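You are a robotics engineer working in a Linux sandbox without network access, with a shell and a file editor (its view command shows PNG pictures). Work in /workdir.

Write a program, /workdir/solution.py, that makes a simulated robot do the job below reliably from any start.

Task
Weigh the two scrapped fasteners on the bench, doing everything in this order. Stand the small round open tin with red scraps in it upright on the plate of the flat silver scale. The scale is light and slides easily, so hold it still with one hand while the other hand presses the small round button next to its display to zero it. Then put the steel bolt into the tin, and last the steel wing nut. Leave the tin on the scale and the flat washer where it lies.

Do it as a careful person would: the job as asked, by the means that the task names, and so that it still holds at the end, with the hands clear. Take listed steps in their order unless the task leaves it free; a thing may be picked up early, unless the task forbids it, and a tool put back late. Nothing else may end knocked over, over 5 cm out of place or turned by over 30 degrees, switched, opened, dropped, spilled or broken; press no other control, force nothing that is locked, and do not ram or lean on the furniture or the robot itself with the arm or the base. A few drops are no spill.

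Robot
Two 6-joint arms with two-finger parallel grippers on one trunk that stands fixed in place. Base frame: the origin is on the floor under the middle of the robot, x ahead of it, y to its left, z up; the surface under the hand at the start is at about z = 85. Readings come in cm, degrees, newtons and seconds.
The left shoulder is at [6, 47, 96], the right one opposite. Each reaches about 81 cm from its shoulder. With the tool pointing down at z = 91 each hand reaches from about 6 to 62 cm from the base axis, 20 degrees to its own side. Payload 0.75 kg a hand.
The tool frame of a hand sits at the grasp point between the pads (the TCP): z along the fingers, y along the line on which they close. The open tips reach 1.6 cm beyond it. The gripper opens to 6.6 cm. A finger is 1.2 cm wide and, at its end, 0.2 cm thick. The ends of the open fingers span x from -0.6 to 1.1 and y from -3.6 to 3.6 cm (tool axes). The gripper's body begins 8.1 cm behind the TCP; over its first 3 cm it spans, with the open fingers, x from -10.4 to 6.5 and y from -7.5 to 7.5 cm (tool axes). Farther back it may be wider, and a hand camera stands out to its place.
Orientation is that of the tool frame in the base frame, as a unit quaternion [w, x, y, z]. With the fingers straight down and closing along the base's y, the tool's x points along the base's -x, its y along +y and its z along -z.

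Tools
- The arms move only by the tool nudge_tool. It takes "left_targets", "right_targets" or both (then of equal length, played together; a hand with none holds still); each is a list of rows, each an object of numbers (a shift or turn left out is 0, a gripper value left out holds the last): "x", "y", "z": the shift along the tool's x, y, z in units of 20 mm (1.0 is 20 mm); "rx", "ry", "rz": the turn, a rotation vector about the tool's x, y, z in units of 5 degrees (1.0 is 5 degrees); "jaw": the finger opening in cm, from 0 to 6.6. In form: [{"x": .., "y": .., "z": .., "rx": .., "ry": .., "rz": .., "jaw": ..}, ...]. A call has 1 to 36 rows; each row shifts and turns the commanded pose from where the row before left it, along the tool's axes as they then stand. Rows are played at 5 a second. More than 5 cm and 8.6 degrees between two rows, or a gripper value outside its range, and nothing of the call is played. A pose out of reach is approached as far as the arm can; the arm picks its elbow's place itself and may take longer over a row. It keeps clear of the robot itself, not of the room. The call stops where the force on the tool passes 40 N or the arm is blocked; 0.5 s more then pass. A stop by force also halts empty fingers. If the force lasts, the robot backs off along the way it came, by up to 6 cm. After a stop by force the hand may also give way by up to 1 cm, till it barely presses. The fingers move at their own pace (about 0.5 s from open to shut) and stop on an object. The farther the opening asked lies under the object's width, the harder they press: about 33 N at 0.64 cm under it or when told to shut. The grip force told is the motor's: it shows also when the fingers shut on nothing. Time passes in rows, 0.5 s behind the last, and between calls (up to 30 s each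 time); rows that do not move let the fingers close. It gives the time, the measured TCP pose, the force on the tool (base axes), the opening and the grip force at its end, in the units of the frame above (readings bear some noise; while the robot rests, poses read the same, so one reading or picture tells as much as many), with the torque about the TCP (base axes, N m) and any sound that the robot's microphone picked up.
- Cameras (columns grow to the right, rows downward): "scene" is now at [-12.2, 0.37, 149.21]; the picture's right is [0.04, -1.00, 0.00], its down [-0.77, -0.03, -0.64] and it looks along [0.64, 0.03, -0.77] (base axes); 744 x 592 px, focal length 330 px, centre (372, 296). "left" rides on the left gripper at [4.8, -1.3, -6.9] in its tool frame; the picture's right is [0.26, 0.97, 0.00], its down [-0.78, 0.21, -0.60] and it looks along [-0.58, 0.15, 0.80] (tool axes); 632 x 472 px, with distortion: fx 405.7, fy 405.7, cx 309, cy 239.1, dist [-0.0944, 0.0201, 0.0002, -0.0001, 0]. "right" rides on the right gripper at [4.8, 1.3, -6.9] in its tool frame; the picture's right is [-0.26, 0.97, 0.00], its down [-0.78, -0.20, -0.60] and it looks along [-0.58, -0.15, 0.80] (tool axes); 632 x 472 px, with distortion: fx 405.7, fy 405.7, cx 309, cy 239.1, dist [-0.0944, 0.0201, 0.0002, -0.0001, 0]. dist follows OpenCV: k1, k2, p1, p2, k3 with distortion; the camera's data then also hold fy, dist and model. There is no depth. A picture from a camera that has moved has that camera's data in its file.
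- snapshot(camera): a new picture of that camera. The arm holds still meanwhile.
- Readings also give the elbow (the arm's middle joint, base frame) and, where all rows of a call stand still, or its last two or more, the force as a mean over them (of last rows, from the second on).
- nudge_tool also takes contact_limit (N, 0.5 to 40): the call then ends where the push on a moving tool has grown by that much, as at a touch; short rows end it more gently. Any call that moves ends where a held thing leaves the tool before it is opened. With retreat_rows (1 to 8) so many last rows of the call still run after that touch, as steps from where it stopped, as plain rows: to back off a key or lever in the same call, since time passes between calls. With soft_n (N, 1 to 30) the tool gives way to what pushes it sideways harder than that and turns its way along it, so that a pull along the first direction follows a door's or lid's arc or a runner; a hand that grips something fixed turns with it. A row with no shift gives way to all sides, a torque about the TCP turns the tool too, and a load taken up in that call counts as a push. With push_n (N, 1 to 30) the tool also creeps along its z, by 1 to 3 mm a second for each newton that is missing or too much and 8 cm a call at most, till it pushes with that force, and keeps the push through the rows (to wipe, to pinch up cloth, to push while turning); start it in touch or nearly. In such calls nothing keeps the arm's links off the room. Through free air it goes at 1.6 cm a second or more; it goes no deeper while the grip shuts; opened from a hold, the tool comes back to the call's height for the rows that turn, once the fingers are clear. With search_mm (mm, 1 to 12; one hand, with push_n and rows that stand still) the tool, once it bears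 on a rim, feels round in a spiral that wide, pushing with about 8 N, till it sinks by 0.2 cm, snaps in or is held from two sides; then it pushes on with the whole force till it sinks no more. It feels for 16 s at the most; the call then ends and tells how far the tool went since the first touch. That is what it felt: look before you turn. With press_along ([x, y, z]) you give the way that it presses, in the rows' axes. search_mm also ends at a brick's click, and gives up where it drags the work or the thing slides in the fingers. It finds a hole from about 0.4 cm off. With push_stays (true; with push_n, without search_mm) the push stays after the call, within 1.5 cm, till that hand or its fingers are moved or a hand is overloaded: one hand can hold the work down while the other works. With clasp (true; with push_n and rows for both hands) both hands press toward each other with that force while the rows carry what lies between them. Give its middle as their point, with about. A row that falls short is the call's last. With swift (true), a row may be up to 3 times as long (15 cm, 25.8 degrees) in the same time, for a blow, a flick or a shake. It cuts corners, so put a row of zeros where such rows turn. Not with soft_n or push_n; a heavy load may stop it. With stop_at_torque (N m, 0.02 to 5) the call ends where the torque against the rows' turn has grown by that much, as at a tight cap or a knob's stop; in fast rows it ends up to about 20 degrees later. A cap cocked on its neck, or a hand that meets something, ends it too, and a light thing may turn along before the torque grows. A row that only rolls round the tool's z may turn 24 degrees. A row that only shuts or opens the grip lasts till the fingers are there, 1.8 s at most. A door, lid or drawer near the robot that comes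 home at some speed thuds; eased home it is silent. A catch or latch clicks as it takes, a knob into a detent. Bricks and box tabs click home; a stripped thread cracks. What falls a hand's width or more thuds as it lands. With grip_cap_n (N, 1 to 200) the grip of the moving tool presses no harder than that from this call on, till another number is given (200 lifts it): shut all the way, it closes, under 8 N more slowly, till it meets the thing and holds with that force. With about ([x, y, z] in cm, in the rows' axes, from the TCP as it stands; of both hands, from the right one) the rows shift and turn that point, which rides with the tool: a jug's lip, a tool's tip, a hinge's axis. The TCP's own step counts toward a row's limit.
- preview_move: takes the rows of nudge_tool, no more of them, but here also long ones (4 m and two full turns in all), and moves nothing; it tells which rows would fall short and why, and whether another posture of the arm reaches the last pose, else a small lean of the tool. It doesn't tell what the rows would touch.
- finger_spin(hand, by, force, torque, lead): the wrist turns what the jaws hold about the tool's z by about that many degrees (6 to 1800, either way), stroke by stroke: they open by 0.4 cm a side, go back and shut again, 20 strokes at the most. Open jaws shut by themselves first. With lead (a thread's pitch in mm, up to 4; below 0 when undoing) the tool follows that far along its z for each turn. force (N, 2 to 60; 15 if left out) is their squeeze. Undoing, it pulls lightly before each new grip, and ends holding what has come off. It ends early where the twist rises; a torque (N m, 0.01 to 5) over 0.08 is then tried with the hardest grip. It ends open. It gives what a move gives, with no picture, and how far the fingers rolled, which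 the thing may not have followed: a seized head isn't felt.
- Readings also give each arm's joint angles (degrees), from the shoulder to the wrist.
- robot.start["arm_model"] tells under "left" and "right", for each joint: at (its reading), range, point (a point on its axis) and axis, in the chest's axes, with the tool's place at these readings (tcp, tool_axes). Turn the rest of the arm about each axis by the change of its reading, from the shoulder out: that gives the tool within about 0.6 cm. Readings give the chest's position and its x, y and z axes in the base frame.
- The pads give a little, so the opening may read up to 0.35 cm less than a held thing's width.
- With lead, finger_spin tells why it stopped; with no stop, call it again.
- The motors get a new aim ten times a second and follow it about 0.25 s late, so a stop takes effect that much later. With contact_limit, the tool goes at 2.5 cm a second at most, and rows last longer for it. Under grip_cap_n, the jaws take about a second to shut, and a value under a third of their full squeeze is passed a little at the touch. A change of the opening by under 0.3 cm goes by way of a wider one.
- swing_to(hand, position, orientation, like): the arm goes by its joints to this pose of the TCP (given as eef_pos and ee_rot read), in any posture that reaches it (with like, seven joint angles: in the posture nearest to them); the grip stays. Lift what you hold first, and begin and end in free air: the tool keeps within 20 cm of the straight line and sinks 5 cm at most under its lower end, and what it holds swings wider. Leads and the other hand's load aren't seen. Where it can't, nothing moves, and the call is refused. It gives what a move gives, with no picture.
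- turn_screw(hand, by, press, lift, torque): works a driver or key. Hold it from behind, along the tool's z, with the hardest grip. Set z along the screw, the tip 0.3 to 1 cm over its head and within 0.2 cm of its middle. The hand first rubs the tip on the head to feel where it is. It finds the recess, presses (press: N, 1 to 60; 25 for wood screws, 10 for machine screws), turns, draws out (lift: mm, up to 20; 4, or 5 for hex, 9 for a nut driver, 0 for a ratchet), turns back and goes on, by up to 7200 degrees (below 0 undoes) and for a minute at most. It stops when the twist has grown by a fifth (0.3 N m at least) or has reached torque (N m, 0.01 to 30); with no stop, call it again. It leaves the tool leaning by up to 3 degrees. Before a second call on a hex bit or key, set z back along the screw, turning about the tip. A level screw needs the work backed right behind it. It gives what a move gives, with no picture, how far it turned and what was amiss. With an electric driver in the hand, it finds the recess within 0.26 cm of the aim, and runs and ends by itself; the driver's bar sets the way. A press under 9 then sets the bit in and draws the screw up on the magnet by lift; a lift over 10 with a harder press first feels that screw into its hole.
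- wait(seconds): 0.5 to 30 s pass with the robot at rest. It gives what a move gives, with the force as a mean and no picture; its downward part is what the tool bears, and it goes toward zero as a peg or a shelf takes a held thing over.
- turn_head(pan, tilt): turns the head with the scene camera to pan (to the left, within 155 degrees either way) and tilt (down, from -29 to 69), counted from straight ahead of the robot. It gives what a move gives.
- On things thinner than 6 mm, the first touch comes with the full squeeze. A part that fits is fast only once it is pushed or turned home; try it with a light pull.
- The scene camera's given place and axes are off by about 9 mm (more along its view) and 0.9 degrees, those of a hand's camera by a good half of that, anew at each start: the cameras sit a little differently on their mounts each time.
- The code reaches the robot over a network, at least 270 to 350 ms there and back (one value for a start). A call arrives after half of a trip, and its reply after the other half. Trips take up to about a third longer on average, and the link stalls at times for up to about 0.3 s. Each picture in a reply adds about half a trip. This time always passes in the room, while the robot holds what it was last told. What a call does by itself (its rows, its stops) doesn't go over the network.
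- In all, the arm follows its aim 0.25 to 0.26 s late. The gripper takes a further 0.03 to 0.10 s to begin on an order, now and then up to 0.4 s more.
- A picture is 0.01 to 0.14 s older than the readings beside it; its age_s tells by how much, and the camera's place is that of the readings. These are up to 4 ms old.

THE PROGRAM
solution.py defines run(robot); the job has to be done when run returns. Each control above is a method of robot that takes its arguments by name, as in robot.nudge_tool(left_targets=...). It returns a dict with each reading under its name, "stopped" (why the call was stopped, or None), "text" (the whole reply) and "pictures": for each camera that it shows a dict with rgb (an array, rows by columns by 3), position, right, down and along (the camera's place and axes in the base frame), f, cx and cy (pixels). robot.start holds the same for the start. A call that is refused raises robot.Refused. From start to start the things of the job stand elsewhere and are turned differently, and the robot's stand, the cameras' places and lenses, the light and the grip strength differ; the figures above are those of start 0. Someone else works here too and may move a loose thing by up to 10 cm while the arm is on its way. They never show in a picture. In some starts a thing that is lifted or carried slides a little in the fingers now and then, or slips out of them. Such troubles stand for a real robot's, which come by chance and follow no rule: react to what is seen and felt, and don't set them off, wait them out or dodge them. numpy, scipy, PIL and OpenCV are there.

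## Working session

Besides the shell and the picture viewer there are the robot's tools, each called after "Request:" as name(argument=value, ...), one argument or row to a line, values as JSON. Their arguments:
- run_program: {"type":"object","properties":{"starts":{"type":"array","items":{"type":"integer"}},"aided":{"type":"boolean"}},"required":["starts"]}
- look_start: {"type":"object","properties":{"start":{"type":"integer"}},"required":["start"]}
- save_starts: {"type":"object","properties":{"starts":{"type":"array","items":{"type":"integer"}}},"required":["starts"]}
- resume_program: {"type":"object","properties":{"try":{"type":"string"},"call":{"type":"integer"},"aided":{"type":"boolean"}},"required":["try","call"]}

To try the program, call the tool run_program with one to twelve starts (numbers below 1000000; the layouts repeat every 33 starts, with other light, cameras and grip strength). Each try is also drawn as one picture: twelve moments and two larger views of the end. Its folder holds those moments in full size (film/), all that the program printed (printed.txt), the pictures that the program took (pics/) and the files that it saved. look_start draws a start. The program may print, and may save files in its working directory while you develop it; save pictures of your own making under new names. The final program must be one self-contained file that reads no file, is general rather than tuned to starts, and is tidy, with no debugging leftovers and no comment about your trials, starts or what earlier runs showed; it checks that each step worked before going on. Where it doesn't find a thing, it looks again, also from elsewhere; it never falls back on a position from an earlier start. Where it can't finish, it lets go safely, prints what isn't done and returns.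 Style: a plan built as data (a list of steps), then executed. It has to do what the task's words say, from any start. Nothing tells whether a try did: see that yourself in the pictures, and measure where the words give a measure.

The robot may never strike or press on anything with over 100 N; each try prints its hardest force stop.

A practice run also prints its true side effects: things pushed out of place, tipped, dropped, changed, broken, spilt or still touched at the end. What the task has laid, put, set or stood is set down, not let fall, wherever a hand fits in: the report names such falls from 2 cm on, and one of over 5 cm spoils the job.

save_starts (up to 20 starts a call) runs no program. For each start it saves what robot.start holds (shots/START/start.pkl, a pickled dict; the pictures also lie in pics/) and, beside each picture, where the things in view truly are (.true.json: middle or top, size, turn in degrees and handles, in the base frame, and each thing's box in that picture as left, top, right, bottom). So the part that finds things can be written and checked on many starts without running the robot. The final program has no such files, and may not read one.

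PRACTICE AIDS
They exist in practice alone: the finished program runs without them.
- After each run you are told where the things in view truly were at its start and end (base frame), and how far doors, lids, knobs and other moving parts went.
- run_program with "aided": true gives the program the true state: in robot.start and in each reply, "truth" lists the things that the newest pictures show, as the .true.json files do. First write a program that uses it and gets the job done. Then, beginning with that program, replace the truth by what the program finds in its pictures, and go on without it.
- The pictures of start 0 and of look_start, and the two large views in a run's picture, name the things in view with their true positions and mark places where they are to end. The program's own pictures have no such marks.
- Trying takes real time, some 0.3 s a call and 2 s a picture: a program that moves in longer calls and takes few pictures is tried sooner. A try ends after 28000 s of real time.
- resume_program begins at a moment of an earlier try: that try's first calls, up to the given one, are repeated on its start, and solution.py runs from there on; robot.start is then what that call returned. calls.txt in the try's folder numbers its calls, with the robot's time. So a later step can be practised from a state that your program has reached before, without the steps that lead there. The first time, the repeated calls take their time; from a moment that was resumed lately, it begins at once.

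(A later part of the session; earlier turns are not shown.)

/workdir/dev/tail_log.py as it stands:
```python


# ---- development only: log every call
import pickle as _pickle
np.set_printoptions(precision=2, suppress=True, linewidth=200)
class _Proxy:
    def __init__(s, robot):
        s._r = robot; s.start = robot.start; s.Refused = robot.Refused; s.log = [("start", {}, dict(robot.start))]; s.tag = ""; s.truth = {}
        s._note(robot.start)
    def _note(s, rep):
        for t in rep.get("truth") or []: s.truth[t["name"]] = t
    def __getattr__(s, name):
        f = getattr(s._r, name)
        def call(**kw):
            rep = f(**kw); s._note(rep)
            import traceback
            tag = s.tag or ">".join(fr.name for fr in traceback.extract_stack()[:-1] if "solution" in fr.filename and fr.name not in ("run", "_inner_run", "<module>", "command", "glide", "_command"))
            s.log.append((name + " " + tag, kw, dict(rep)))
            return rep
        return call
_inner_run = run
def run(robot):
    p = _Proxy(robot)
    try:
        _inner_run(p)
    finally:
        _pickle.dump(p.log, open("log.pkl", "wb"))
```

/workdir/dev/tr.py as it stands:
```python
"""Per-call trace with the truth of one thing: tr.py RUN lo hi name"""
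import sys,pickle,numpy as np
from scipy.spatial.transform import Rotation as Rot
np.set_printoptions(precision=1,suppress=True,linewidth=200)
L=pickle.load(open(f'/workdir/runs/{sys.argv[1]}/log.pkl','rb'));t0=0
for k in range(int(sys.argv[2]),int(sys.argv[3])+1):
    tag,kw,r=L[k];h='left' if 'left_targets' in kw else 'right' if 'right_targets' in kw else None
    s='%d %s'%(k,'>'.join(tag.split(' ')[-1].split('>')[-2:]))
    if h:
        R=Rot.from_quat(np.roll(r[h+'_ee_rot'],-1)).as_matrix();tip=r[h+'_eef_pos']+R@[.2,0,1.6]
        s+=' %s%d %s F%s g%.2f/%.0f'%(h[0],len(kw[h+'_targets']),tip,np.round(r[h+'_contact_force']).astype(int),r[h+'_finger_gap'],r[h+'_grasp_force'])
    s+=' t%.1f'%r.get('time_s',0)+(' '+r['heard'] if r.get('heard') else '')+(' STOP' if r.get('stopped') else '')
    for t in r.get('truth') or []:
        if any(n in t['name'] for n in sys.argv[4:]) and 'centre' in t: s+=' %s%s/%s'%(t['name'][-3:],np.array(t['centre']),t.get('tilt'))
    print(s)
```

```bash
cd /workdir && python dev/audit.py runs/029_*
```

```text
start288 17:gripl 0.34 z88.4 L3 | 26:down z90.2 L3 | 59:click | 99:gripl 0.84 z85.1 L1 | 115:in z88.6 L2 | 137:gripr 1.17 z85.2 L6 | 148:down z85.3 L7 | 167:gripl 1.15 z85.1 L1 | 181:in z89.3 L1 | 181:g nut->[42.8 12.9 89. ] | END olt:IN nut:IN
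start289 20:gripl 0.27 z88.5 L12 | 34:down z89.4 L13 | 70:click | 98:bolt->[ 24.4 -13.7  85.9] | 120:gripr 0.86 z84.9 L2 | 122:STOP[pick_up>move stopped in row 2 (right hand): the held thing left the tool; the commanded pose is now the] | 122:GAP 0.00 z86.8 | 144:gripl 0.86 z85.4 L18 | 155:in z90.4 L18 | 176:gripr 1.18 z84.9 L2 | 187:down z84.9 L2 | 210:gripl 1.18 z85.3 L4 | 229:in z89.7 L22 | END olt:IN nut:IN
start291 21:gripl 0.57 z89.0 L33 | 31:down z90.3 L34 | 64:click | 95:gripr 0.84 z84.9 L2 | 112:in z89.4 L9 | 137:gripr 1.17 z85.0 L2 | 154:in z88.4 L12 | 155:g nut->[51.1 -6.9 88.1] | END olt:IN nut:IN
start292 18:gripl 0.39 z88.1 L1 | 32:down z90.1 L2 | 66:click | 98:gripr 0.84 z85.0 L1 | 112:in z89.6 L19 | 112:bolt->[42.6  3.4 88.5] | 136:gripr 1.18 z85.2 L9 | 153:in z89.0 L22 | END olt:IN nut:IN
start294 18:gripl 0.40 z88.0 L3 | 29:down z90.1 L2 | 62:click | 64:click | 92:bolt->[ 38.8 -15.8  85.9] | 115:gripr 0.83 z85.0 L2 | 125:down z85.1 L3 | 153:gripl 0.83 z85.2 L2 | 167:in z88.6 L1 | 199:gripr 1.15 z85.1 L5 | 212:down z85.1 L6 | 241:gripl 1.15 z85.2 L2 | 256:in z88.5 L1 | 256:g nut->[44.9 13.9 89.4] | 257:g nut->[43.5 14.2 88.2] | END olt:IN nut:IN
start295 20:gripl 0.36 z88.4 L5 | 31:down z88.3 L5 | 52:gripr 0.39 z88.3 L3 | 62:down z89.6 L4 | 97:click | 128:gripr 0.85 z85.0 L1 | 139:in z89.9 L13 | 161:gripr 1.18 z85.0 L1 | 173:in z89.5 L16 | 173:g nut->[49.9 -4.2 89.4] | 174:g nut->[48.5 -3.5 87.8] | END olt:IN nut:IN
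start296 21:gripl 0.42 z88.2 L15 | 31:down z89.9 L17 | 65:click | 96:STOP[grip>set_jaw 40N] | 96:gripr 0.84 z85.0 L2 | 97:gripr 0.84 z85.0 L2 | 109:in z88.3 L2 | 130:gripr 1.15 z85.0 L2 | 144:in z88.4 L1 | END olt:IN nut:IN
start314 19:gripl 0.37 z88.7 L26 | 30:down z90.4 L26 | 36:STOP[travel>move 40N] | 70:click | 103:gripr 0.85 z85.0 L1 | 110:STOP[travel>move 40N] | 113:STOP[travel>move 40N] | 121:down z85.1 L1 | 141:gripr 0.85 z85.0 L1 | 147:STOP[travel>move 40N] | 152:STOP[travel>move 40N] | 153:STOP[travel>move 40N] | 155:STOP[travel>move 40N] | 164:down z85.0 L1 | 183:gripr 0.85 z85.0 L1 | 188:STOP[travel>move 40N] | 191:STOP[travel>move 40N] | 192:STOP[travel>move 40N] | 194:STOP[travel>move 40N] | 203:down z85.1 L1 | 222:gripr 0.85 z85.0 L1 | 233:STOP[travel>move 40N] | 241:down z85.0 L1 | 262:gripr 0.85 z85.0 L1 | 267:STOP[travel>move 40N] | 270:STOP[travel>move 40N] | 271:STOP[travel>move 40N] | 273:STOP[travel>move 40N] | 282:down z85.0 L2 | END olt:OUT[ 27.9 -34.9  85.9] nut:OUT[ 38.1 -18.   86. ]
```

```bash
cd /workdir && python dev/tr.py 029_start314 22 31 tin | cut -c1-100;  python dev/tr.py 029_start314 104 122 tin| cut -c1-100; cat dev/replay.py; cat dev/rerun.py
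```

```text
22 carry_tin>move l7 [20.6  8.2 95.2] F[-3 14 -5] g0.34/8 t39.5 tin[24.6 10.4 95.4]/5
23 carry_tin>move l1 [20.2  7.7 93.7] F[-1  8  1] g0.34/8 t40.6 tin[24.3  9.8 93.9]/4
24 carry_tin>move l16 [47.8 -0.6 93.1] F[-23  21  -6] g0.34/8 t44.7 tin[51.5  1.4 93.2]/3
25 carry_tin>move l9 [51.1 -0.7 93.2] F[-27  25  -8] g0.34/8 t47.3 tin[54.8  1.2 93.3]/4
26 carry_tin>scene_view t0.0 tin[54.8  1.2 93.3]/4
27 land>lower l4 [51.1 -0.5 90.5] F[ 18 -17   4] g0.34/9 t49.5 tin[54.8  1.4 90.6]/3
28 land>touch_down l6 [51.2 -0.6 90.4] F[ 19 -18   8] g0.37/9 t51.5 tin[54.9  1.5 90.5]/3
29 land>touch_down l6 [51.3 -0.6 90.4] F[ 12 -12   7] g0.37/9 t53.6 tin[54.9  1.4 90.5]/3
30 let_go>set_jaw l1 [51.3 -0.6 90.4] F[ 6 -5  2] g3.37/0 t54.8 tin[55.   1.4 90.3]/0
31 set_down>move l3 [50.5  0.9 91.9] F[ 25 -25   2] g3.37/0 t56.2 tin[55.   1.5 90.3]/0
104 pick_up>move r2 [ 27.1 -35.   86.8] F[ -1   1 -12] g0.85/26 t188.3 tin[55.   1.5 90.3]/0
105 pick_up>move r1 [ 27.9 -34.6  88.1] F[  1  -1 -12] g0.85/26 t189.4 tin[55.   1.5 90.3]/0
106 travel>move r6 [ 27.9 -34.8  99.4] F[  1   2 -11] g0.85/25 t191.9 tin[55.   1.5 90.3]/0
107 travel>move r16 [ 47.3 -10.  101.2] F[-15 -15  -7] g0.85/26 t196.2 tin[55.   1.5 90.3]/0
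108 travel>move r16 [ 54.2  -0.  100.1] F[-24 -24 -10] g0.85/26 t200.2 tin[55.   1.5 90.3]/0
109 travel>move r7 [54.3  0.3 95.6] F[28 26  8] g0.85/26 t202.5 tin[55.   1.5 90.3]/0
110 travel>move r1 [54.   0.2 96.6] F[-25 -24  -9] g0.85/26 t203.8 STOP tin[55.   1.5 90.3]/0
111 sight_tin>look t0.0 tin[55.   1.5 90.3]/0
112 travel>move r4 [53.7 -0.1 99.6] F[-26 -24 -11] g0.85/26 t206.7 tin[55.   1.5 90.3]/0
113 travel>move r16 [53.4 -0.4 96.8] F[13 12  6] g0.85/26 t208.3 STOP tin[55.   1.5 90.3]/0
114 travel>move r16 [ 44.  -12.3  96.8] F[16 16  0] g0.85/26 t212.3 tin[55.   1.5 90.3]/0
115 travel>move r14 [ 27.4 -34.6  99.7] F[12  8  2] g0.85/26 t215.9 tin[55.   1.5 90.3]/0
116 travel>move r6 [ 28.  -34.4  89.8] F[2 0 8] g0.85/26 t218.1 tin[55.   1.5 90.3]/0
117 land>move r2 [ 27.9 -34.2  87.2] F[ 2 -1  8] g0.85/26 t219.3 tin[55.   1.5 90.3]/0
118 land>lower r2 [ 27.7 -34.5  85.7] F[1 1 7] g0.85/26 t220.6 tin[55.   1.5 90.3]/0
119 land>touch_down r6 [ 27.7 -34.5  85.1] F[1 1 7] g0.85/26 t222.7 tin[55.   1.5 90.3]/0
120 land>touch_down r6 [ 27.8 -34.5  85.1] F[ 0  0 10] g0.85/26 t224.7 tin[55.   1.5 90.3]/0
121 let_go>set_jaw r1 [ 27.8 -34.5  85.1] F[0 2 0] g3.43/0 t226.3 tin[55.   1.5 90.3]/0
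122 set_down>move r3 [ 27.1 -34.8  87.7] F[  1  -1 -10] g3.43/0 t227.8 tin[55.   1.5 90.3]/0
"""Replay a logged run through the current src code up to a divergence; collects views. Usage: from replay import *"""
import pickle,glob,numpy as np,cv2
np.set_printoptions(precision=2,suppress=True,linewidth=200)
S={}
for f in sorted(glob.glob('/workdir/src/[a-f]_*.py')): exec(compile(open(f).read(),f,'exec'),S)
globals().update({k:v for k,v in S.items() if not k.startswith('__')})
def load(run): return pickle.load(open(f'/workdir/runs/{run}/log.pkl','rb'))
class Fake:
    class Refused(Exception): pass
    def __init__(s): s.rep=None
    def snapshot(s,camera): return s.rep
def views(run):
    """yield (index, tag, arm or None, view, truth) for every snapshot, with the arms calibrated as the program does"""
    L=load(run);fk=Fake();rd=dict(L[0][2]);arms={s:Arm(fk,rd,s) for s in('left','right')};truth={}
    for k,(tag,kw,r) in enumerate(L):
        for t in r.get('truth') or []: truth[t['name']]=t
        if tag.startswith('nudge'): rd.update(r)
        if tag.startswith('snapshot'):
            c=kw['camera']
            if c=='scene': yield k,tag,None,View(r['pictures']['scene']),truth;continue
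            fk.rep=r;a=arms[c];v=a.look()
            if 'sight_scale' in tag or 'scale_views' in tag:
                t=truth['check scale'];e=np.r_[t['centre'][:2],PLATE,scale_yaw(t)]
                s=find(v,SCALE_OUTLINE,e,(13,13),e[3]+np.arange(-21,22,3),height_doubt=2.0,tilt_doubt=5.0)
                v.sighting=s
                if s.support>.55: v.scale=a.learn(v,s,PLATE)
            yield k,tag,a,v,truth
def scale_yaw(t): return t['yaw']+90
def cached(run):
    """(k, tag, side, view, truth, rgb) for every snapshot, cached"""
    import os,copy
    fn=f'/workdir/runs/{run}/views2.pkl'
    if not os.path.exists(fn):
        L=load(run);out=[]
        for k,tag,a,v,T in views(run):
            rgb=L[k][2]['pictures'][a.side if a else 'scene']['rgb']
            out.append((k,tag,a and a.side,v.axes,v.eye,v.focal,v.centre,v.k1,v.k2,np.packbits(v.hidden>0),dict(T),rgb))
        pickle.dump(out,open(fn,'wb'))
    for k,tag,side,axes,eye,focal,centre,k1,k2,hid,T,rgb in pickle.load(open(fn,'rb')):
        def make(axes=axes,eye=eye,focal=focal,centre=centre,k1=k1,k2=k2,hid=hid,rgb=rgb):
            v=View(dict(rgb=rgb,right=axes[:,0],down=axes[:,1],along=axes[:,2],position=eye,f=focal[0],fy=focal[1],cx=centre[0],cy=centre[1],dist=(k1,k2)))
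            v.hidden=np.unpackbits(hid)[:rgb.shape[0]*rgb.shape[1]].reshape(rgb.shape[:2]).astype(np.float32);return v
        yield k,tag,side,make,T,rgb
"""Feed a log to the current code and keep the arguments of find_part: parts(run) -> [(k, args, result, truth)]"""
import sys,os,copy;sys.path.insert(0,'/workdir/dev')
import replay
from replay import *
class End(BaseException): pass
class Bot:
    class Refused(Exception): pass
    def __init__(s,L): s.L=L;s.k=0;s.start=L[0][2];s.T={}
    def __getattr__(s,name):
        def call(**kw):
            s.k+=1
            if s.k>=len(s.L) or s.L[s.k][0].split(' ')[0]!=name or set(kw)!=set(s.L[s.k][1]): print('diverged at',s.k);raise End
            for t in s.L[s.k][2].get('truth') or []: s.T[t['name']]=t
            return dict(s.L[s.k][2])
        return call
def parts(run):
    fn=f'/workdir/runs/{run}/parts.pkl'
    if not os.path.exists(fn):
        bot=Bot(load(run));out=[];orig=replay.S['find_part']
        def spy(view,part,*a):
            r=orig(view,part,*a);d=dict(view.__dict__);d['channels']={k:v.astype(np.float16) for k,v in d['channels'].items()}
            out.append((bot.k,d,part.name,a,r,dict(bot.T)));return r
        replay.S['find_part']=spy
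        try: replay.S['run'](bot)
        except End: pass
        replay.S['find_part']=orig;pickle.dump(out,open(fn,'wb'))
    for k,d,name,a,r,T in pickle.load(open(fn,'rb')):
        v=View.__new__(View);v.__dict__.update(d);v.channels={k:x.astype(np.float32) for k,x in d['channels'].items()}
        yield k,v,BOLT if name=='bolt' else WING_NUT,a,r,T
if __name__=='__main__':
    ims=[]
    for spec in sys.argv[1:]:
        run,_,ks=spec.partition(':');ks=[int(x) for x in ks.split(',') if x]
        for k,v,part,(near,surface,scale,tin,tumbled),r,T in parts(run):
            now=find_part(v,part,near,surface,scale,tin,tumbled);t=np.array(T[part.name]['centre'])
            f=lambda p:'-' if p is None else '%.1f'%apart(p,t)
            print(k,part.name[0],'P' if surface>BENCH else '',f(r),f(now),end=' | ')
            if k in ks:
                print('\n',[(f(b.place),round(b.length,1),round(b.width,1),round(float(b.contrast),2)) for b in spot_blobs(v,near,(10,10),surface,scale,tin)],scale[:2]-T['check scale']['centre'][:2])
                im=cv2.cvtColor(v.grey.astype(np.uint8),cv2.COLOR_GRAY2BGR)
                g=level_grid(np.r_[near[:2],surface+.8],(10,10),.06);fr=(open_bench if surface==BENCH else open_plate)(v,g,.06,scale,tin)
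                for q in v.project(g[::5,::5][fr[::5,::5]]): cv2.circle(im,tuple(int(x) for x in q),1,(0,255,0),-1)
                ims.append(im)
        print()
    if ims: cv2.imwrite('/workdir/pics/tin.png',np.hstack(ims))
```

```bash
cd /workdir && wc -l src/*.py && cat build.sh && cat src/e_plan.py
```

```text
   91 src/a_head.py
  182 src/b_vision.py
  119 src/c_parts.py
  318 src/d_arm.py
  115 src/e_plan.py
  415 src/f_job.py
 1240 total
#!/bin/bash
cd /workdir; cat src/[a-f]_*.py > solution.py; [ -n "$1" ] && cat dev/tail_log.py >> solution.py; [ "$1" = drop ] && cat dev/tail_drop.py >> solution.py; python -c "import solution"
# ---------------------------------------------------------------- choosing how to grip

Way = namedtuple("Way", "cost above at jaw", defaults=[None])
NO_WAY = Way(np.inf, None, None)


def clearance(points, scale, tin, into_tin=False):
    """The least distance of these points from the scale and from the tin, or from its wall when reaching in."""
    radius = np.linalg.norm((points - tin[:3])[:, :2], axis=1)
    aside = TIN_RADIUS - 0.15 - 0.06 * (tin[2] - points[:, 2]) - radius if into_tin else radius - TIN_RADIUS
    from_scale = np.inf if scale is None else np.maximum(scale_gap(scale, points), points[:, 2] - PLATE).min()
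    return min(np.maximum(aside, points[:, 2] - tin[2]).min(), from_scale)


def resting(pose, jaw, height):
    """The pose lowered or raised until the lowest part of the fingertips is at this height."""
    tips = pose.locate(np.concatenate([finger_shape(side, jaw, 0) for side in (-1, 1)]))
    return pose.shifted((height - tips[:, 2].min()) * UP)


def plan_part_grip(arm, part, place, scale, tin):
    """The most upright way to close the fingers across a fastener."""
    on_bench = place[2] < PLATE
    leans = [(0, 0)] + list(itertools.product(range(4, 41, 4), range(0, 360, 20)))
    options = []
    for flip, twist, (lean, toward) in itertools.product((0, 180), part.twists, leans):
        yaw, toward = place[3] + flip + twist, arm.azimuth(place) + toward
        slant = lean * abs(np.sin(np.radians(toward - yaw)))
        roll = abs(wrap(yaw - arm.azimuth(place)))
        options.append((0.5 * lean + slant + 0.3 * abs(twist) + 0.01 * roll, yaw, lean, toward))
    for jaw, margin, penalty in ((PART_JAW, 1.2, 0), (NARROW_JAW, 0.2, 20)):
        shape = hand_shape(jaw)
        for cost, yaw, lean, toward in sorted(options):
            at = arm.posed(place[:3] - 0.3 * UP, yaw, lean * heading(toward))
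            at = resting(at.drawn_back(-0.4), jaw, place[2] - PART_HEIGHT)
            above = at.drawn_back(5.0)
            if arm.reaches(at, 0.9) and arm.reaches(above, 0.5) and all(
                    clearance(pose.locate(shape), scale if on_bench else None, tin) > margin for pose in (at, above)):
                return Way(cost + penalty, above, at, jaw)
    return NO_WAY


def held_shape(part, lean):
    """The corners of a fastener, in the frame of a tool that has gripped it with this forward lean."""
    length, width, height = part.half_size
    return TIP + box_points((-length, length), (-width, width), (-height, 0.0)) * [1, 0.5, 1] @ turn([0, -lean, 0])


def plan_insertion(arm, load, tin):
    """The way to bring a held fastener deepest into the tin without touching its wall."""
    shape = np.concatenate([hand_shape(RELEASE_JAW), load])
    outward = heading(arm.azimuth(tin))
    best = NO_WAY
    for lean, roll, offset in itertools.product(range(0, 40, 3), range(-120, 121, 30), (0.0, -0.4, 0.4, 0.8, 1.2)):
        rim = arm.posed(tin[:3] + offset * outward, arm.azimuth(tin) + roll, lean * outward)
        effort = 0.1 * lean + 0.003 * abs(roll) + 0.3 * abs(offset) + 0.8 * max(arm.overreach(rim) + 2.0, 0)
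        hanging = tin[2] - rim.locate(load)[:, 2].min()
        for depth in np.arange(DEEPEST - 0.5 * hanging, 1.9, -0.25):
            cost = effort + 8 * (DEEPEST - depth)
            at = rim.shifted(-depth * UP)
            if cost >= best.cost or not arm.reaches(at, 0.2):
                break
            for slant in (0.0, 0.5, 1.0):
                above = at.drawn_back(slant * (depth + hanging)).at_height(tin[2] + hanging + 2.0)
                if cost < best.cost and arm.reaches(above) and all(
                        clearance(at.toward(above, share).locate(shape), None, tin, True) > 0.45
                        for share in (0, 0.25, 0.5, 0.75)):
                    best = Way(cost, above, at)
    return best


def wall_pinch(arm, tin, yaw, side, lean):
    """The pose that pinches the tin's wall, the tin to one side, the hand leaning along the wall."""
    along, inward = heading(yaw), side * heading(yaw + 90)
    depth = PINCH_DEPTH * np.cos(np.radians(lean))
    ahead = 0.5 * depth * np.tan(np.radians(lean))
    return arm.posed(tin[:3] - (TIN_RADIUS - 0.15) * inward + ahead * along - depth * UP, yaw,
                     lean * along + TIN_TAPER * inward)


def plan_tin_carry(arm, tin, goal):
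    """The most upright pinch that reaches the tin and its goal: (cost, pinch at the tin, pinch at the goal)."""
    for lean in range(0, 40, 3):
        plans = []
        for side in (-1, 1):
            ends = []
            for place in (tin, goal):
                azimuth, options = arm.azimuth(place), []
                for yaw in azimuth + np.arange(-130, 131, 10):
                    pose = wall_pinch(arm, place, yaw, side, lean)
                    if arm.reaches(pose.at_height(max(tin[2], goal[2])), 0.3):
                        far_side = -side * heading(yaw + 90)[0]
                        options.append((abs(yaw - azimuth) / 90 + 2 * far_side, (yaw, side, lean)))
                ends.append(min(options, default=(np.inf, None)))
            plans.append((ends[0][0] + ends[1][0], ends[0][1], ends[1][1]))
        awkwardness, start, end = min(plans, key=lambda plan: plan[0])
        if np.isfinite(awkwardness):
            return lean, start, end
    return np.inf, None, None


def plan_fingertip(arm, scale, spot, tin):
    """The way to set the shut fingertips on a spot of the scale, leaning away from the other hand."""
    point = on_thing(scale, spot)
    across, outward = heading(scale[3] - 90 * np.sign(spot[1])), heading(arm.azimuth(point))
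    for lean in range(0, 45, 3):
        at = arm.posed(point, scale[3], lean * outward + max(20 - lean * outward @ across, 0) * across)
        tips = at.locate(np.concatenate([finger_shape(side, 0, 0) for side in (-1, 1)]))
        at = at.shifted(point - tips[tips[:, 2] < tips[:, 2].min() + 0.15].mean(0))
        above = at.drawn_back(1.5).at_height(at.tip[2] + 4.5)
        if arm.reaches(at.shifted(1.5 * UP), 0.5) and clearance(at.locate(hand_shape(0)), None, tin) > 0.5:
            return Way(lean, above, at)
    raise StepFailed(f"the {arm.side} hand can't reach the scale")
```

```bash
cd /workdir && cat src/a_head.py && cat src/d_arm.py
```

```text
"""Weigh a bolt and a wing nut in a tin on a bench scale, with two arms.

The scene camera finds the things roughly and the hand cameras place them
exactly. Each hand camera is calibrated on its own fingertips, and each arm on
the level top of the scale. Lengths are in cm and angles in degrees.
"""
import itertools
from collections import namedtuple

import cv2
import numpy as np
from scipy.ndimage import map_coordinates
from scipy.optimize import least_squares
from scipy.spatial.transform import Rotation

# The bench and the things. A place is (x, y, z, yaw); the scale's own x runs from its
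# display to its far end, and its origin is the middle of its top.
BENCH = 85.0
PLATE = BENCH + 1.8
BENCH_MIDDLE, BENCH_HALF = (43.0, 3.0), (27.0, 65.0)
SCALE_HALF = np.array([11.0, 8.5])
PAN = (1.8, 0.0, 0.0)
DISPLAY, DISPLAY_HALF = (-8.6, 0.0, 0.0), (1.21, 3.0)
BUTTON = (-8.6, -5.5, 0.3)
HOLD_SPOT = (-8.4, 5.8, 0.0)
TIN_RADIUS = 4.4
TIN_HEIGHT = 7.0
PART_HEIGHT = 0.8
LOOK_HEIGHT = PLATE + TIN_HEIGHT + 3.2
SAFE_HEIGHT = LOOK_HEIGHT + 2.0

# The arms, and the hand in its tool frame.
UPPER_ARM, FOREARM, WRIST = 30.58, 30.0, 19.97
MAX_SPAN, MIN_REACH, MAX_REACH, MAX_ROLL = 59.5, 20.0, 71.0, 140.0
MAX_FRICTION = 12.0
TIP = np.array([0.2, 0.0, 1.6])
WIDE_OPEN = 6.6
DOWN = np.diag([-1.0, 1.0, -1.0])
UP = np.array([0.0, 0.0, 1.0])

# How things are handled.
PINCH_JAW, PINCH_DEPTH, TIN_TAPER, MAX_TIN_LEAN = 3.4, 3.3, 4.0, 33
TIN_SQUEEZE, FULL_SQUEEZE = 9.0, 200.0
PART_JAW, NARROW_JAW, RELEASE_JAW, DEEPEST, RELAY_COST = 3.8, 2.3, 1.7, 5.2, 11.0
HEAD_POSES = [(0, 55), (20, 62), (-20, 48)]
ATTEMPTS = 5


class StepFailed(Exception):
    """An attempt did not work out; the step may be tried again."""


def turn(vector):
    """The rotation matrix of a rotation vector."""
    return Rotation.from_rotvec(vector, degrees=True).as_matrix()


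def rotation_vector(matrix):
    return Rotation.from_matrix(matrix).as_rotvec(degrees=True)


def heading(angle):
    """The level unit vector at this angle from the x axis."""
    return np.array([np.cos(np.radians(angle)), np.sin(np.radians(angle)), 0.0])


def bearing(vector):
    return np.degrees(np.arctan2(vector[1], vector[0]))


def wrap(angle, period=360.0):
    return (angle + period / 2) % period - period / 2


def apart(a, b):
    """The level distance between two points."""
    return float(np.hypot(a[0] - b[0], a[1] - b[1]))


def on_thing(place, local):
    """Points given in a thing's own frame, in the base frame."""
    return place[:3] + np.asarray(local) @ turn(place[3] * UP).T


def scale_gap(scale, points):
    """The level distance of points from the scale's edge, negative on the scale."""
    local = ((np.asarray(points)[..., :3] - scale[:3]) @ turn(scale[3] * UP))[..., :2]
    beyond = np.abs(local) - SCALE_HALF
    return np.linalg.norm(np.maximum(beyond, 0), axis=-1) + np.minimum(beyond.max(-1), 0)


# ---------------------------------------------------------------- the hands

class Pose:
    """Where the fingertips are, how the hand is turned, and which way it leans from straight down."""

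    def __init__(self, tip, yaw=0.0, lean=(0.0, 0.0)):
        self.tip, self.yaw, self.lean = np.array(tip[:3], float), yaw, np.array(lean[:2], float)
        self.axes = turn([self.lean[1], -self.lean[0], 0]) @ turn(yaw * UP) @ DOWN

    def shifted(self, shift):
        return Pose(self.tip + shift, self.yaw, self.lean)

    def at_height(self, z):
        return self.shifted((z - self.tip[2]) * UP)

    def drawn_back(self, distance):
        return self.shifted(-distance * self.axes[:, 2])

    def toward(self, goal, share):
        return Pose(*(a + share * (b - a) for a, b in
                      ((self.tip, goal.tip), (self.yaw, goal.yaw), (self.lean, goal.lean))))

    def locate(self, local):
        """Points given in the tool frame, in the base frame."""
        return self.tip + (local - TIP) @ self.axes.T


def finger_edge(side, x_end, outer, back, jaw):
    """Points on one of the four edges of a tapered finger, `back` behind its end."""
    x = 0.705 + 0.205 * back if x_end > 0 else -0.275 - 0.357 * back
    y = jaw / 2 + (0.213 + 0.424 * back if outer else 0.098 * back)
    return np.column_stack([x, side * y, TIP[2] - back])


def finger_shape(side, jaw, length):
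    back = np.linspace(0, length, int(length / 0.5) + 1)
    return np.concatenate([finger_edge(side, x_end, outer, back, jaw) for x_end in (-1, 1) for outer in (0, 1)])


def box_points(*spans):
    return np.array(list(itertools.product(*(np.linspace(a, b, int((b - a) / 2.5) + 2) for a, b in spans))))


def carriage_shape(side, jaw):
    return box_points((-3.4, 2.6), (jaw / 2, jaw / 2 + 3.6), (-8.1, -4.2)) * [1, side, 1]


def hand_shape(jaw):
    """Points all over the fingers, the camera and the front of the gripper's body."""
    return np.concatenate([finger_shape(-1, jaw, 8.0), finger_shape(1, jaw, 8.0),
                           box_points((3.3, 6.5), (-3.0, 3.0), (-8.1, -5.8)),
                           box_points((-10.4, 6.5), (-7.5, 7.5), (-11.1, -8.1))])


def finger_silhouette():
    """Points along the open fingers' outline as the hand camera sees it: (points, tangents, inward)."""
    back, pieces = np.linspace(0.3, 3.0, 14), []
    for side in (-1, 1):
        corners = [finger_edge(side, x_end, 0, np.zeros(1), WIDE_OPEN)[0] for x_end in (-1, 1)]
        for points, inward in ((finger_edge(side, -1, 0, back, WIDE_OPEN), (1, 0, 0)),
                               (finger_edge(side, 1, 1, back, WIDE_OPEN), (-1, 0, 0)),
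                               (np.linspace(*corners, 10)[1:-1], (0, 0, -1))):
            pieces.append([points, np.gradient(points, axis=0), np.tile(inward, (len(points), 1))])
    return (np.concatenate(piece) for piece in zip(*pieces))


def calibrate_mount(views, axes, eye):
    """The hand camera's true pose in the tool frame, from pictures of the wide open fingers."""
    points, tangents, inward = finger_silhouette()
    project = views[0].project
    grey = np.mean([view.grey for view in views], 0)

    def outline(state):
        return project(points, turn(state[3:]) @ axes, eye + state[:3])

    pixels = project(points, axes, eye)
    along = project(points + 0.05 * tangents, axes, eye) - pixels
    normals = along[:, ::-1] * [-1, 1] / np.linalg.norm(along, axis=1, keepdims=True)
    normals *= np.sign(((pixels - project(points + 0.01 * inward, axes, eye)) * normals).sum(1, keepdims=True))

    shifts = np.array(list(itertools.product(*(np.arange(-r, r + 0.01, 0.1) for r in (1.3, 1.1, 1.9)))))
    light = np.log(blur(grey, 1.5) + 15)
    pixels = project(points, axes, (eye + shifts)[:, None])
    rise = read_off(light, pixels + 4 * normals, 0.0) - read_off(light, pixels - 4 * normals, 9.0)
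    state = np.r_[shifts[np.clip(rise, -0.5, 1).mean(1).argmax()], 0, 0, 0]
    for reach in (6, 3):
        line = outline(state)[:, None] + np.arange(-reach, reach, 0.25)[:, None] * normals[:, None]
        profile = read_off(blur(grey, 0.8), line, 0.0)
        rise = profile[:, 4:] - profile[:, :-4]
        edge, seen = line[np.arange(len(line)), rise.argmax(1) + 2], rise.max(1) > 8
        state = least_squares(lambda s: np.r_[((outline(s) - edge) * normals).sum(1) * seen, s[:3] / 0.6, s[3:] / 0.3],
                              state, loss="soft_l1").x
    support = np.mean(seen & (np.abs(((outline(state) - edge) * normals).sum(1)) < 1.5))
    return turn(state[3:]) @ axes, eye + state[:3], support


class Arm:
    """One arm. All its poses are true ones: the readings, corrected by its estimated joint offsets."""

    def __init__(self, robot, readings, side):
        self.robot, self.readings, self.side = robot, readings, side
        self.shoulder = np.add(readings["arm_model"][side]["point"][1], readings["chest position"])
        axes, tcp = self.read_tool()
        first = View(readings["pictures"][side])
        self.mount = self.told_mount = (axes.T @ first.axes, (first.eye - tcp) @ axes)
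        self.finger_views = [first]
        self.calibrated = False
        self.offsets, self.spread = np.zeros(9), np.diag([2.0] * 6 + [0.3] * 3) ** 2
        self.scene_offset = np.zeros(4)
        self.picked_at = self.carry_height = None

    def read(self, name):
        return self.readings[f"{self.side}_{name}"]

    def read_tool(self):
        return Rotation.from_quat(np.roll(self.read("ee_rot"), -1)).as_matrix(), np.array(self.read("eef_pos"), float)

    def error_model(self, axes, tcp):
        """How the tool's place and turn follow from six joint offsets and a shift of the whole arm."""
        wrist = tcp - WRIST * axes[:, 2]
        span = min(np.linalg.norm(wrist - self.shoulder), UPPER_ARM + FOREARM - 0.01)
        outward = (wrist - self.shoulder) / np.linalg.norm(wrist - self.shoulder)
        hinge = heading(bearing(outward) + 90)
        along = (span ** 2 + UPPER_ARM ** 2 - FOREARM ** 2) / (2 * span)
        elbow = self.shoulder + along * outward + np.sqrt(UPPER_ARM ** 2 - along ** 2) * np.cross(outward, hinge)
        joints = np.array([UP, hinge, hinge, wrist - elbow, np.cross(wrist - elbow, axes[:, 2]), axes[:, 2]])
        joints /= np.linalg.norm(joints, axis=1, keepdims=True)
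        levers = tcp - np.array([self.shoulder, self.shoulder, elbow, wrist, wrist, wrist])
        return np.block([[np.radians(np.cross(joints, levers)).T, np.eye(3)], [joints.T, np.zeros((3, 3))]])

    def corrected(self, axes, tcp):
        error = self.error_model(axes, tcp) @ self.offsets
        return turn(error[3:]) @ axes, tcp + error[:3]

    def pose(self):
        axes, tcp = self.corrected(*self.read_tool())
        lean = heading(bearing(axes[:, 2])) * np.degrees(np.arccos(np.clip(-axes[2, 2], -1, 1)))
        upright = turn([-lean[1], lean[0], 0]) @ axes
        return self.posed(tcp + axes @ TIP, bearing(-upright[:, 0]), lean)

    def azimuth(self, point):
        return bearing(point[:3] - self.shoulder)

    def posed(self, tip, yaw, lean):
        """A pose whose yaw is counted the way the wrist has to roll to it."""
        return Pose(tip, self.azimuth(tip) + wrap(yaw - self.azimuth(tip)), lean)

    def overreach(self, pose):
        """By how much a pose lies beyond the arm's level reach."""
        wrist = pose.locate(-WRIST * UP)
        return apart(wrist, self.shoulder) - np.sqrt(MAX_SPAN ** 2 - (wrist[2] - self.shoulder[2]) ** 2)

    def elbow_bend(self, pose):
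        span = np.linalg.norm(pose.locate(-WRIST * UP) - self.shoulder)
        return 2 * np.degrees(np.arccos(min(span / (UPPER_ARM + FOREARM), 1)))

    def reaches(self, pose, spare=0.0):
        return (self.overreach(pose) <= -spare and apart(pose.tip, self.shoulder) > MIN_REACH
                and abs(pose.yaw - self.azimuth(pose.tip)) < MAX_ROLL)

    def within_reach(self, pose):
        return pose.shifted(-max(self.overreach(pose), 0) * heading(self.azimuth(pose.locate(-WRIST * UP))))

    # Moving

    def command(self, rows, forgiving=False, **options):
        """Play rows. One stop is let pass if `forgiving`, or at full stretch, where friction reads near the limit."""
        stopped_before = self.readings.pop("stopped", None)
        self.readings.pop("heard", None)
        self.readings.update(self.robot.nudge_tool(**{f"{self.side}_targets": rows}, **options))
        forgiving = forgiving or self.overreach(self.pose()) > -4.0
        if self.readings["stopped"] and (stopped_before or not forgiving):
            raise StepFailed(f"the {self.side} arm was stopped: {self.readings['stopped']}")

    def glide(self, goal, pace):
        """One call's stretch of the straight way to a pose, slow where the elbow is nearly straight.

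        Returns True if it was the last stretch.
        """
        start = self.pose()

        def along(shares):
            return [start] + [self.within_reach(start.toward(goal, share)) for share in shares[1:]]

        shares = np.linspace(0, 1, 21)
        bends = np.minimum([self.elbow_bend(pose) for pose in along(shares)], 42)
        angle = abs(goal.yaw - start.yaw) + np.linalg.norm(goal.lean - start.lean)
        even = max(np.linalg.norm(goal.tip - start.tip), angle / 2.4, 0.01) / pace / 20
        rows_needed = np.r_[0, np.cumsum(np.maximum(even, np.abs(np.diff(bends)) / 1.6))]
        count = int(rows_needed[-1]) + 1
        path = along(np.interp(np.linspace(0, rows_needed[-1], count + 1)[:17], rows_needed, shares))
        rows = []
        for a, b in zip(path, path[1:]):
            shift, twist = (b.locate(np.zeros(3)) - a.locate(np.zeros(3))) @ a.axes, rotation_vector(a.axes.T @ b.axes)
            rows.append(dict(zip(("x", "y", "z", "rx", "ry", "rz"), np.r_[shift / 2, twist / 5].tolist())))
        self.command(rows)
        return count == len(rows)

    def move(self, goal, tolerance=0.8, pace=3.0):
        """Go to a pose and make up for what friction holds the soft joints back.

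        A hand on its way down is never raised again, so that the friction keeps its direction.
        """
        goal = self.within_reach(goal)
        sinking, corrections = goal.tip[2] < self.pose().tip[2] + 0.3, 0
        for _ in range(12):
            now = self.pose()
            aim = goal.at_height(now.tip[2]) if sinking and 0 < goal.tip[2] - now.tip[2] < 0.8 else goal
            turned = np.linalg.norm(rotation_vector(now.axes.T @ aim.axes))
            if apart(aim.tip, now.tip) < tolerance and abs(aim.tip - now.tip)[2] < max(tolerance, 0.3) and turned < 3:
                return
            if corrections == 4:
                break
            corrections += self.glide(aim, pace)
        if np.linalg.norm((goal.tip - self.pose().tip) * (1, 1, 0.5)) > tolerance + 0.8:
            raise StepFailed(f"the {self.side} hand didn't get where it was sent")

    def travel(self, goal, height, tolerance=0.8, pace=3.0):
        """Go to a pose by a way that is no lower than `height`."""
        now = self.pose()
        if now.tip[2] < height - 0.8:
            self.move(now.at_height(height), pace=pace)
        if goal.tip[2] < height:
            self.move(goal.at_height(height), 2.0, pace)
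        self.move(goal, tolerance, pace)

    def lower(self, above, goal):
        """Ease down the line from one pose to another. Returns how far short a touch has stopped the hand."""
        for _ in range(12):
            before = self.pose().tip[2]
            if before < goal.tip[2] + 0.3:
                break
            share = (above.tip[2] - before + 1.6) / (above.tip[2] - goal.tip[2])
            self.glide(above.toward(goal, np.clip(share, 0, 1)), 1.0)
            if before - self.pose().tip[2] < 0.4 and self.read("contact_force")[2] > MAX_FRICTION:
                break
        return self.pose().tip[2] - goal.tip[2]

    def touch_down(self, height, force, leeway=2.0, **options):
        """Creep down to a surface that the fingertips should meet at `height`; returns by how much they missed it."""
        downward = (self.read_tool()[0].T @ -UP).tolist()
        for count in range(10):
            before = self.pose().tip[2]
            self.command([{}] * 6, push_n=force, press_along=downward, **options)
            now = self.pose().tip[2]
            if (count and before - now < 0.08) or now < height - leeway or self.readings.get("heard") == "click":
                break
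        return now - height

    def land(self, at, force, tolerance=0.2, **options):
        """Aim from just above a pose, then come down until something bears the hand; returns as touch_down does."""
        above = at.shifted(2.2 * UP)
        self.move(above, tolerance, 1.5)
        self.lower(above, at.shifted(0.7 * UP))
        return self.touch_down(at.tip[2], force, **options)

    def set_jaw(self, opening, **options):
        """Open or shut the fingers, a second time if a knock has halted them."""
        if abs(opening - self.read("finger_gap")) > 0.15:
            self.command([{"jaw": opening}], forgiving=True, **options)
            if self.readings["stopped"]:
                self.command([{"jaw": opening}], **options)

    def holds(self):
        return self.picked_at is not None and self.read("finger_gap") > 0.08

    # Looking

    def viewpoint(self, target, distance, yaw=None):
        """The most upright pose, high above everything, that shows a point just off the fingertips."""
        yaw = self.azimuth(target) if yaw is None else yaw
        sight = np.array([-0.41, -0.07 * np.sign(self.told_mount[1][1]), 0.91])
        for lean in range(0, 45, 5):
            pose = self.posed(target[:3], yaw, lean * heading(self.azimuth(target)))
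            pose = pose.shifted(target[:3] - pose.locate(self.mount[1] + distance * sight))
            ray = pose.axes @ sight
            pose = pose.shifted(ray * max(LOOK_HEIGHT - pose.tip[2], 0) / min(ray[2], -0.3))
            if self.overreach(pose) < -2.0:
                break
        return pose

    def look(self):
        view = View(self.robot.snapshot(camera=self.side)["pictures"][self.side])
        axes = view.axes @ self.told_mount[0].T
        view.tool = (axes, view.eye - axes @ self.told_mount[1])
        jaw = self.read("finger_gap")
        if not self.calibrated and jaw > WIDE_OPEN - 0.15:
            self.finger_views.append(view)
            *self.mount, support = calibrate_mount(self.finger_views, *self.told_mount)
            self.calibrated = support > 0.7
        for side in (-1, 1):
            for shape in (finger_shape(side, jaw, 6.5), carriage_shape(side, jaw)):
                view.hide(view.project(shape, *self.mount), 5)
        return self.place_camera(view)

    def place_camera(self, view):
        axes, tcp = self.corrected(*view.tool)
        view.axes, view.eye = axes @ self.mount[0], tcp + axes @ self.mount[1]
        return view

    def learn(self, view, sighting, height):
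        """Refine the joint offsets by a sighting of something level at a known height (a Kalman step).

        Returns the thing's place as it follows from the new offsets.
        """
        model = self.error_model(*view.tool)
        lever = sighting.place[:3] - view.tool[1]
        observed = np.vstack([model[2] + np.radians(np.cross(model[3:].T, lever))[:, 2], model[3:5]])
        noise = sighting.spread[np.ix_((2, 4, 5), (2, 4, 5))] + np.diag([0.1, 0.25, 0.25]) ** 2
        self.spread += np.diag([0.1] * 6 + [0.05] * 3) ** 2
        gain = self.spread @ observed.T @ np.linalg.inv(observed @ self.spread @ observed.T + noise)
        self.offsets += gain @ np.r_[height - sighting.place[2], -sighting.tilt]
        self.spread -= gain @ observed @ self.spread
        middle, direction = np.array([sighting.place[:3] - view.eye, heading(sighting.place[3])]) @ view.axes
        self.place_camera(view)
        return np.r_[(view.eye + view.axes @ middle)[:2], height, bearing(view.axes @ direction)]
```

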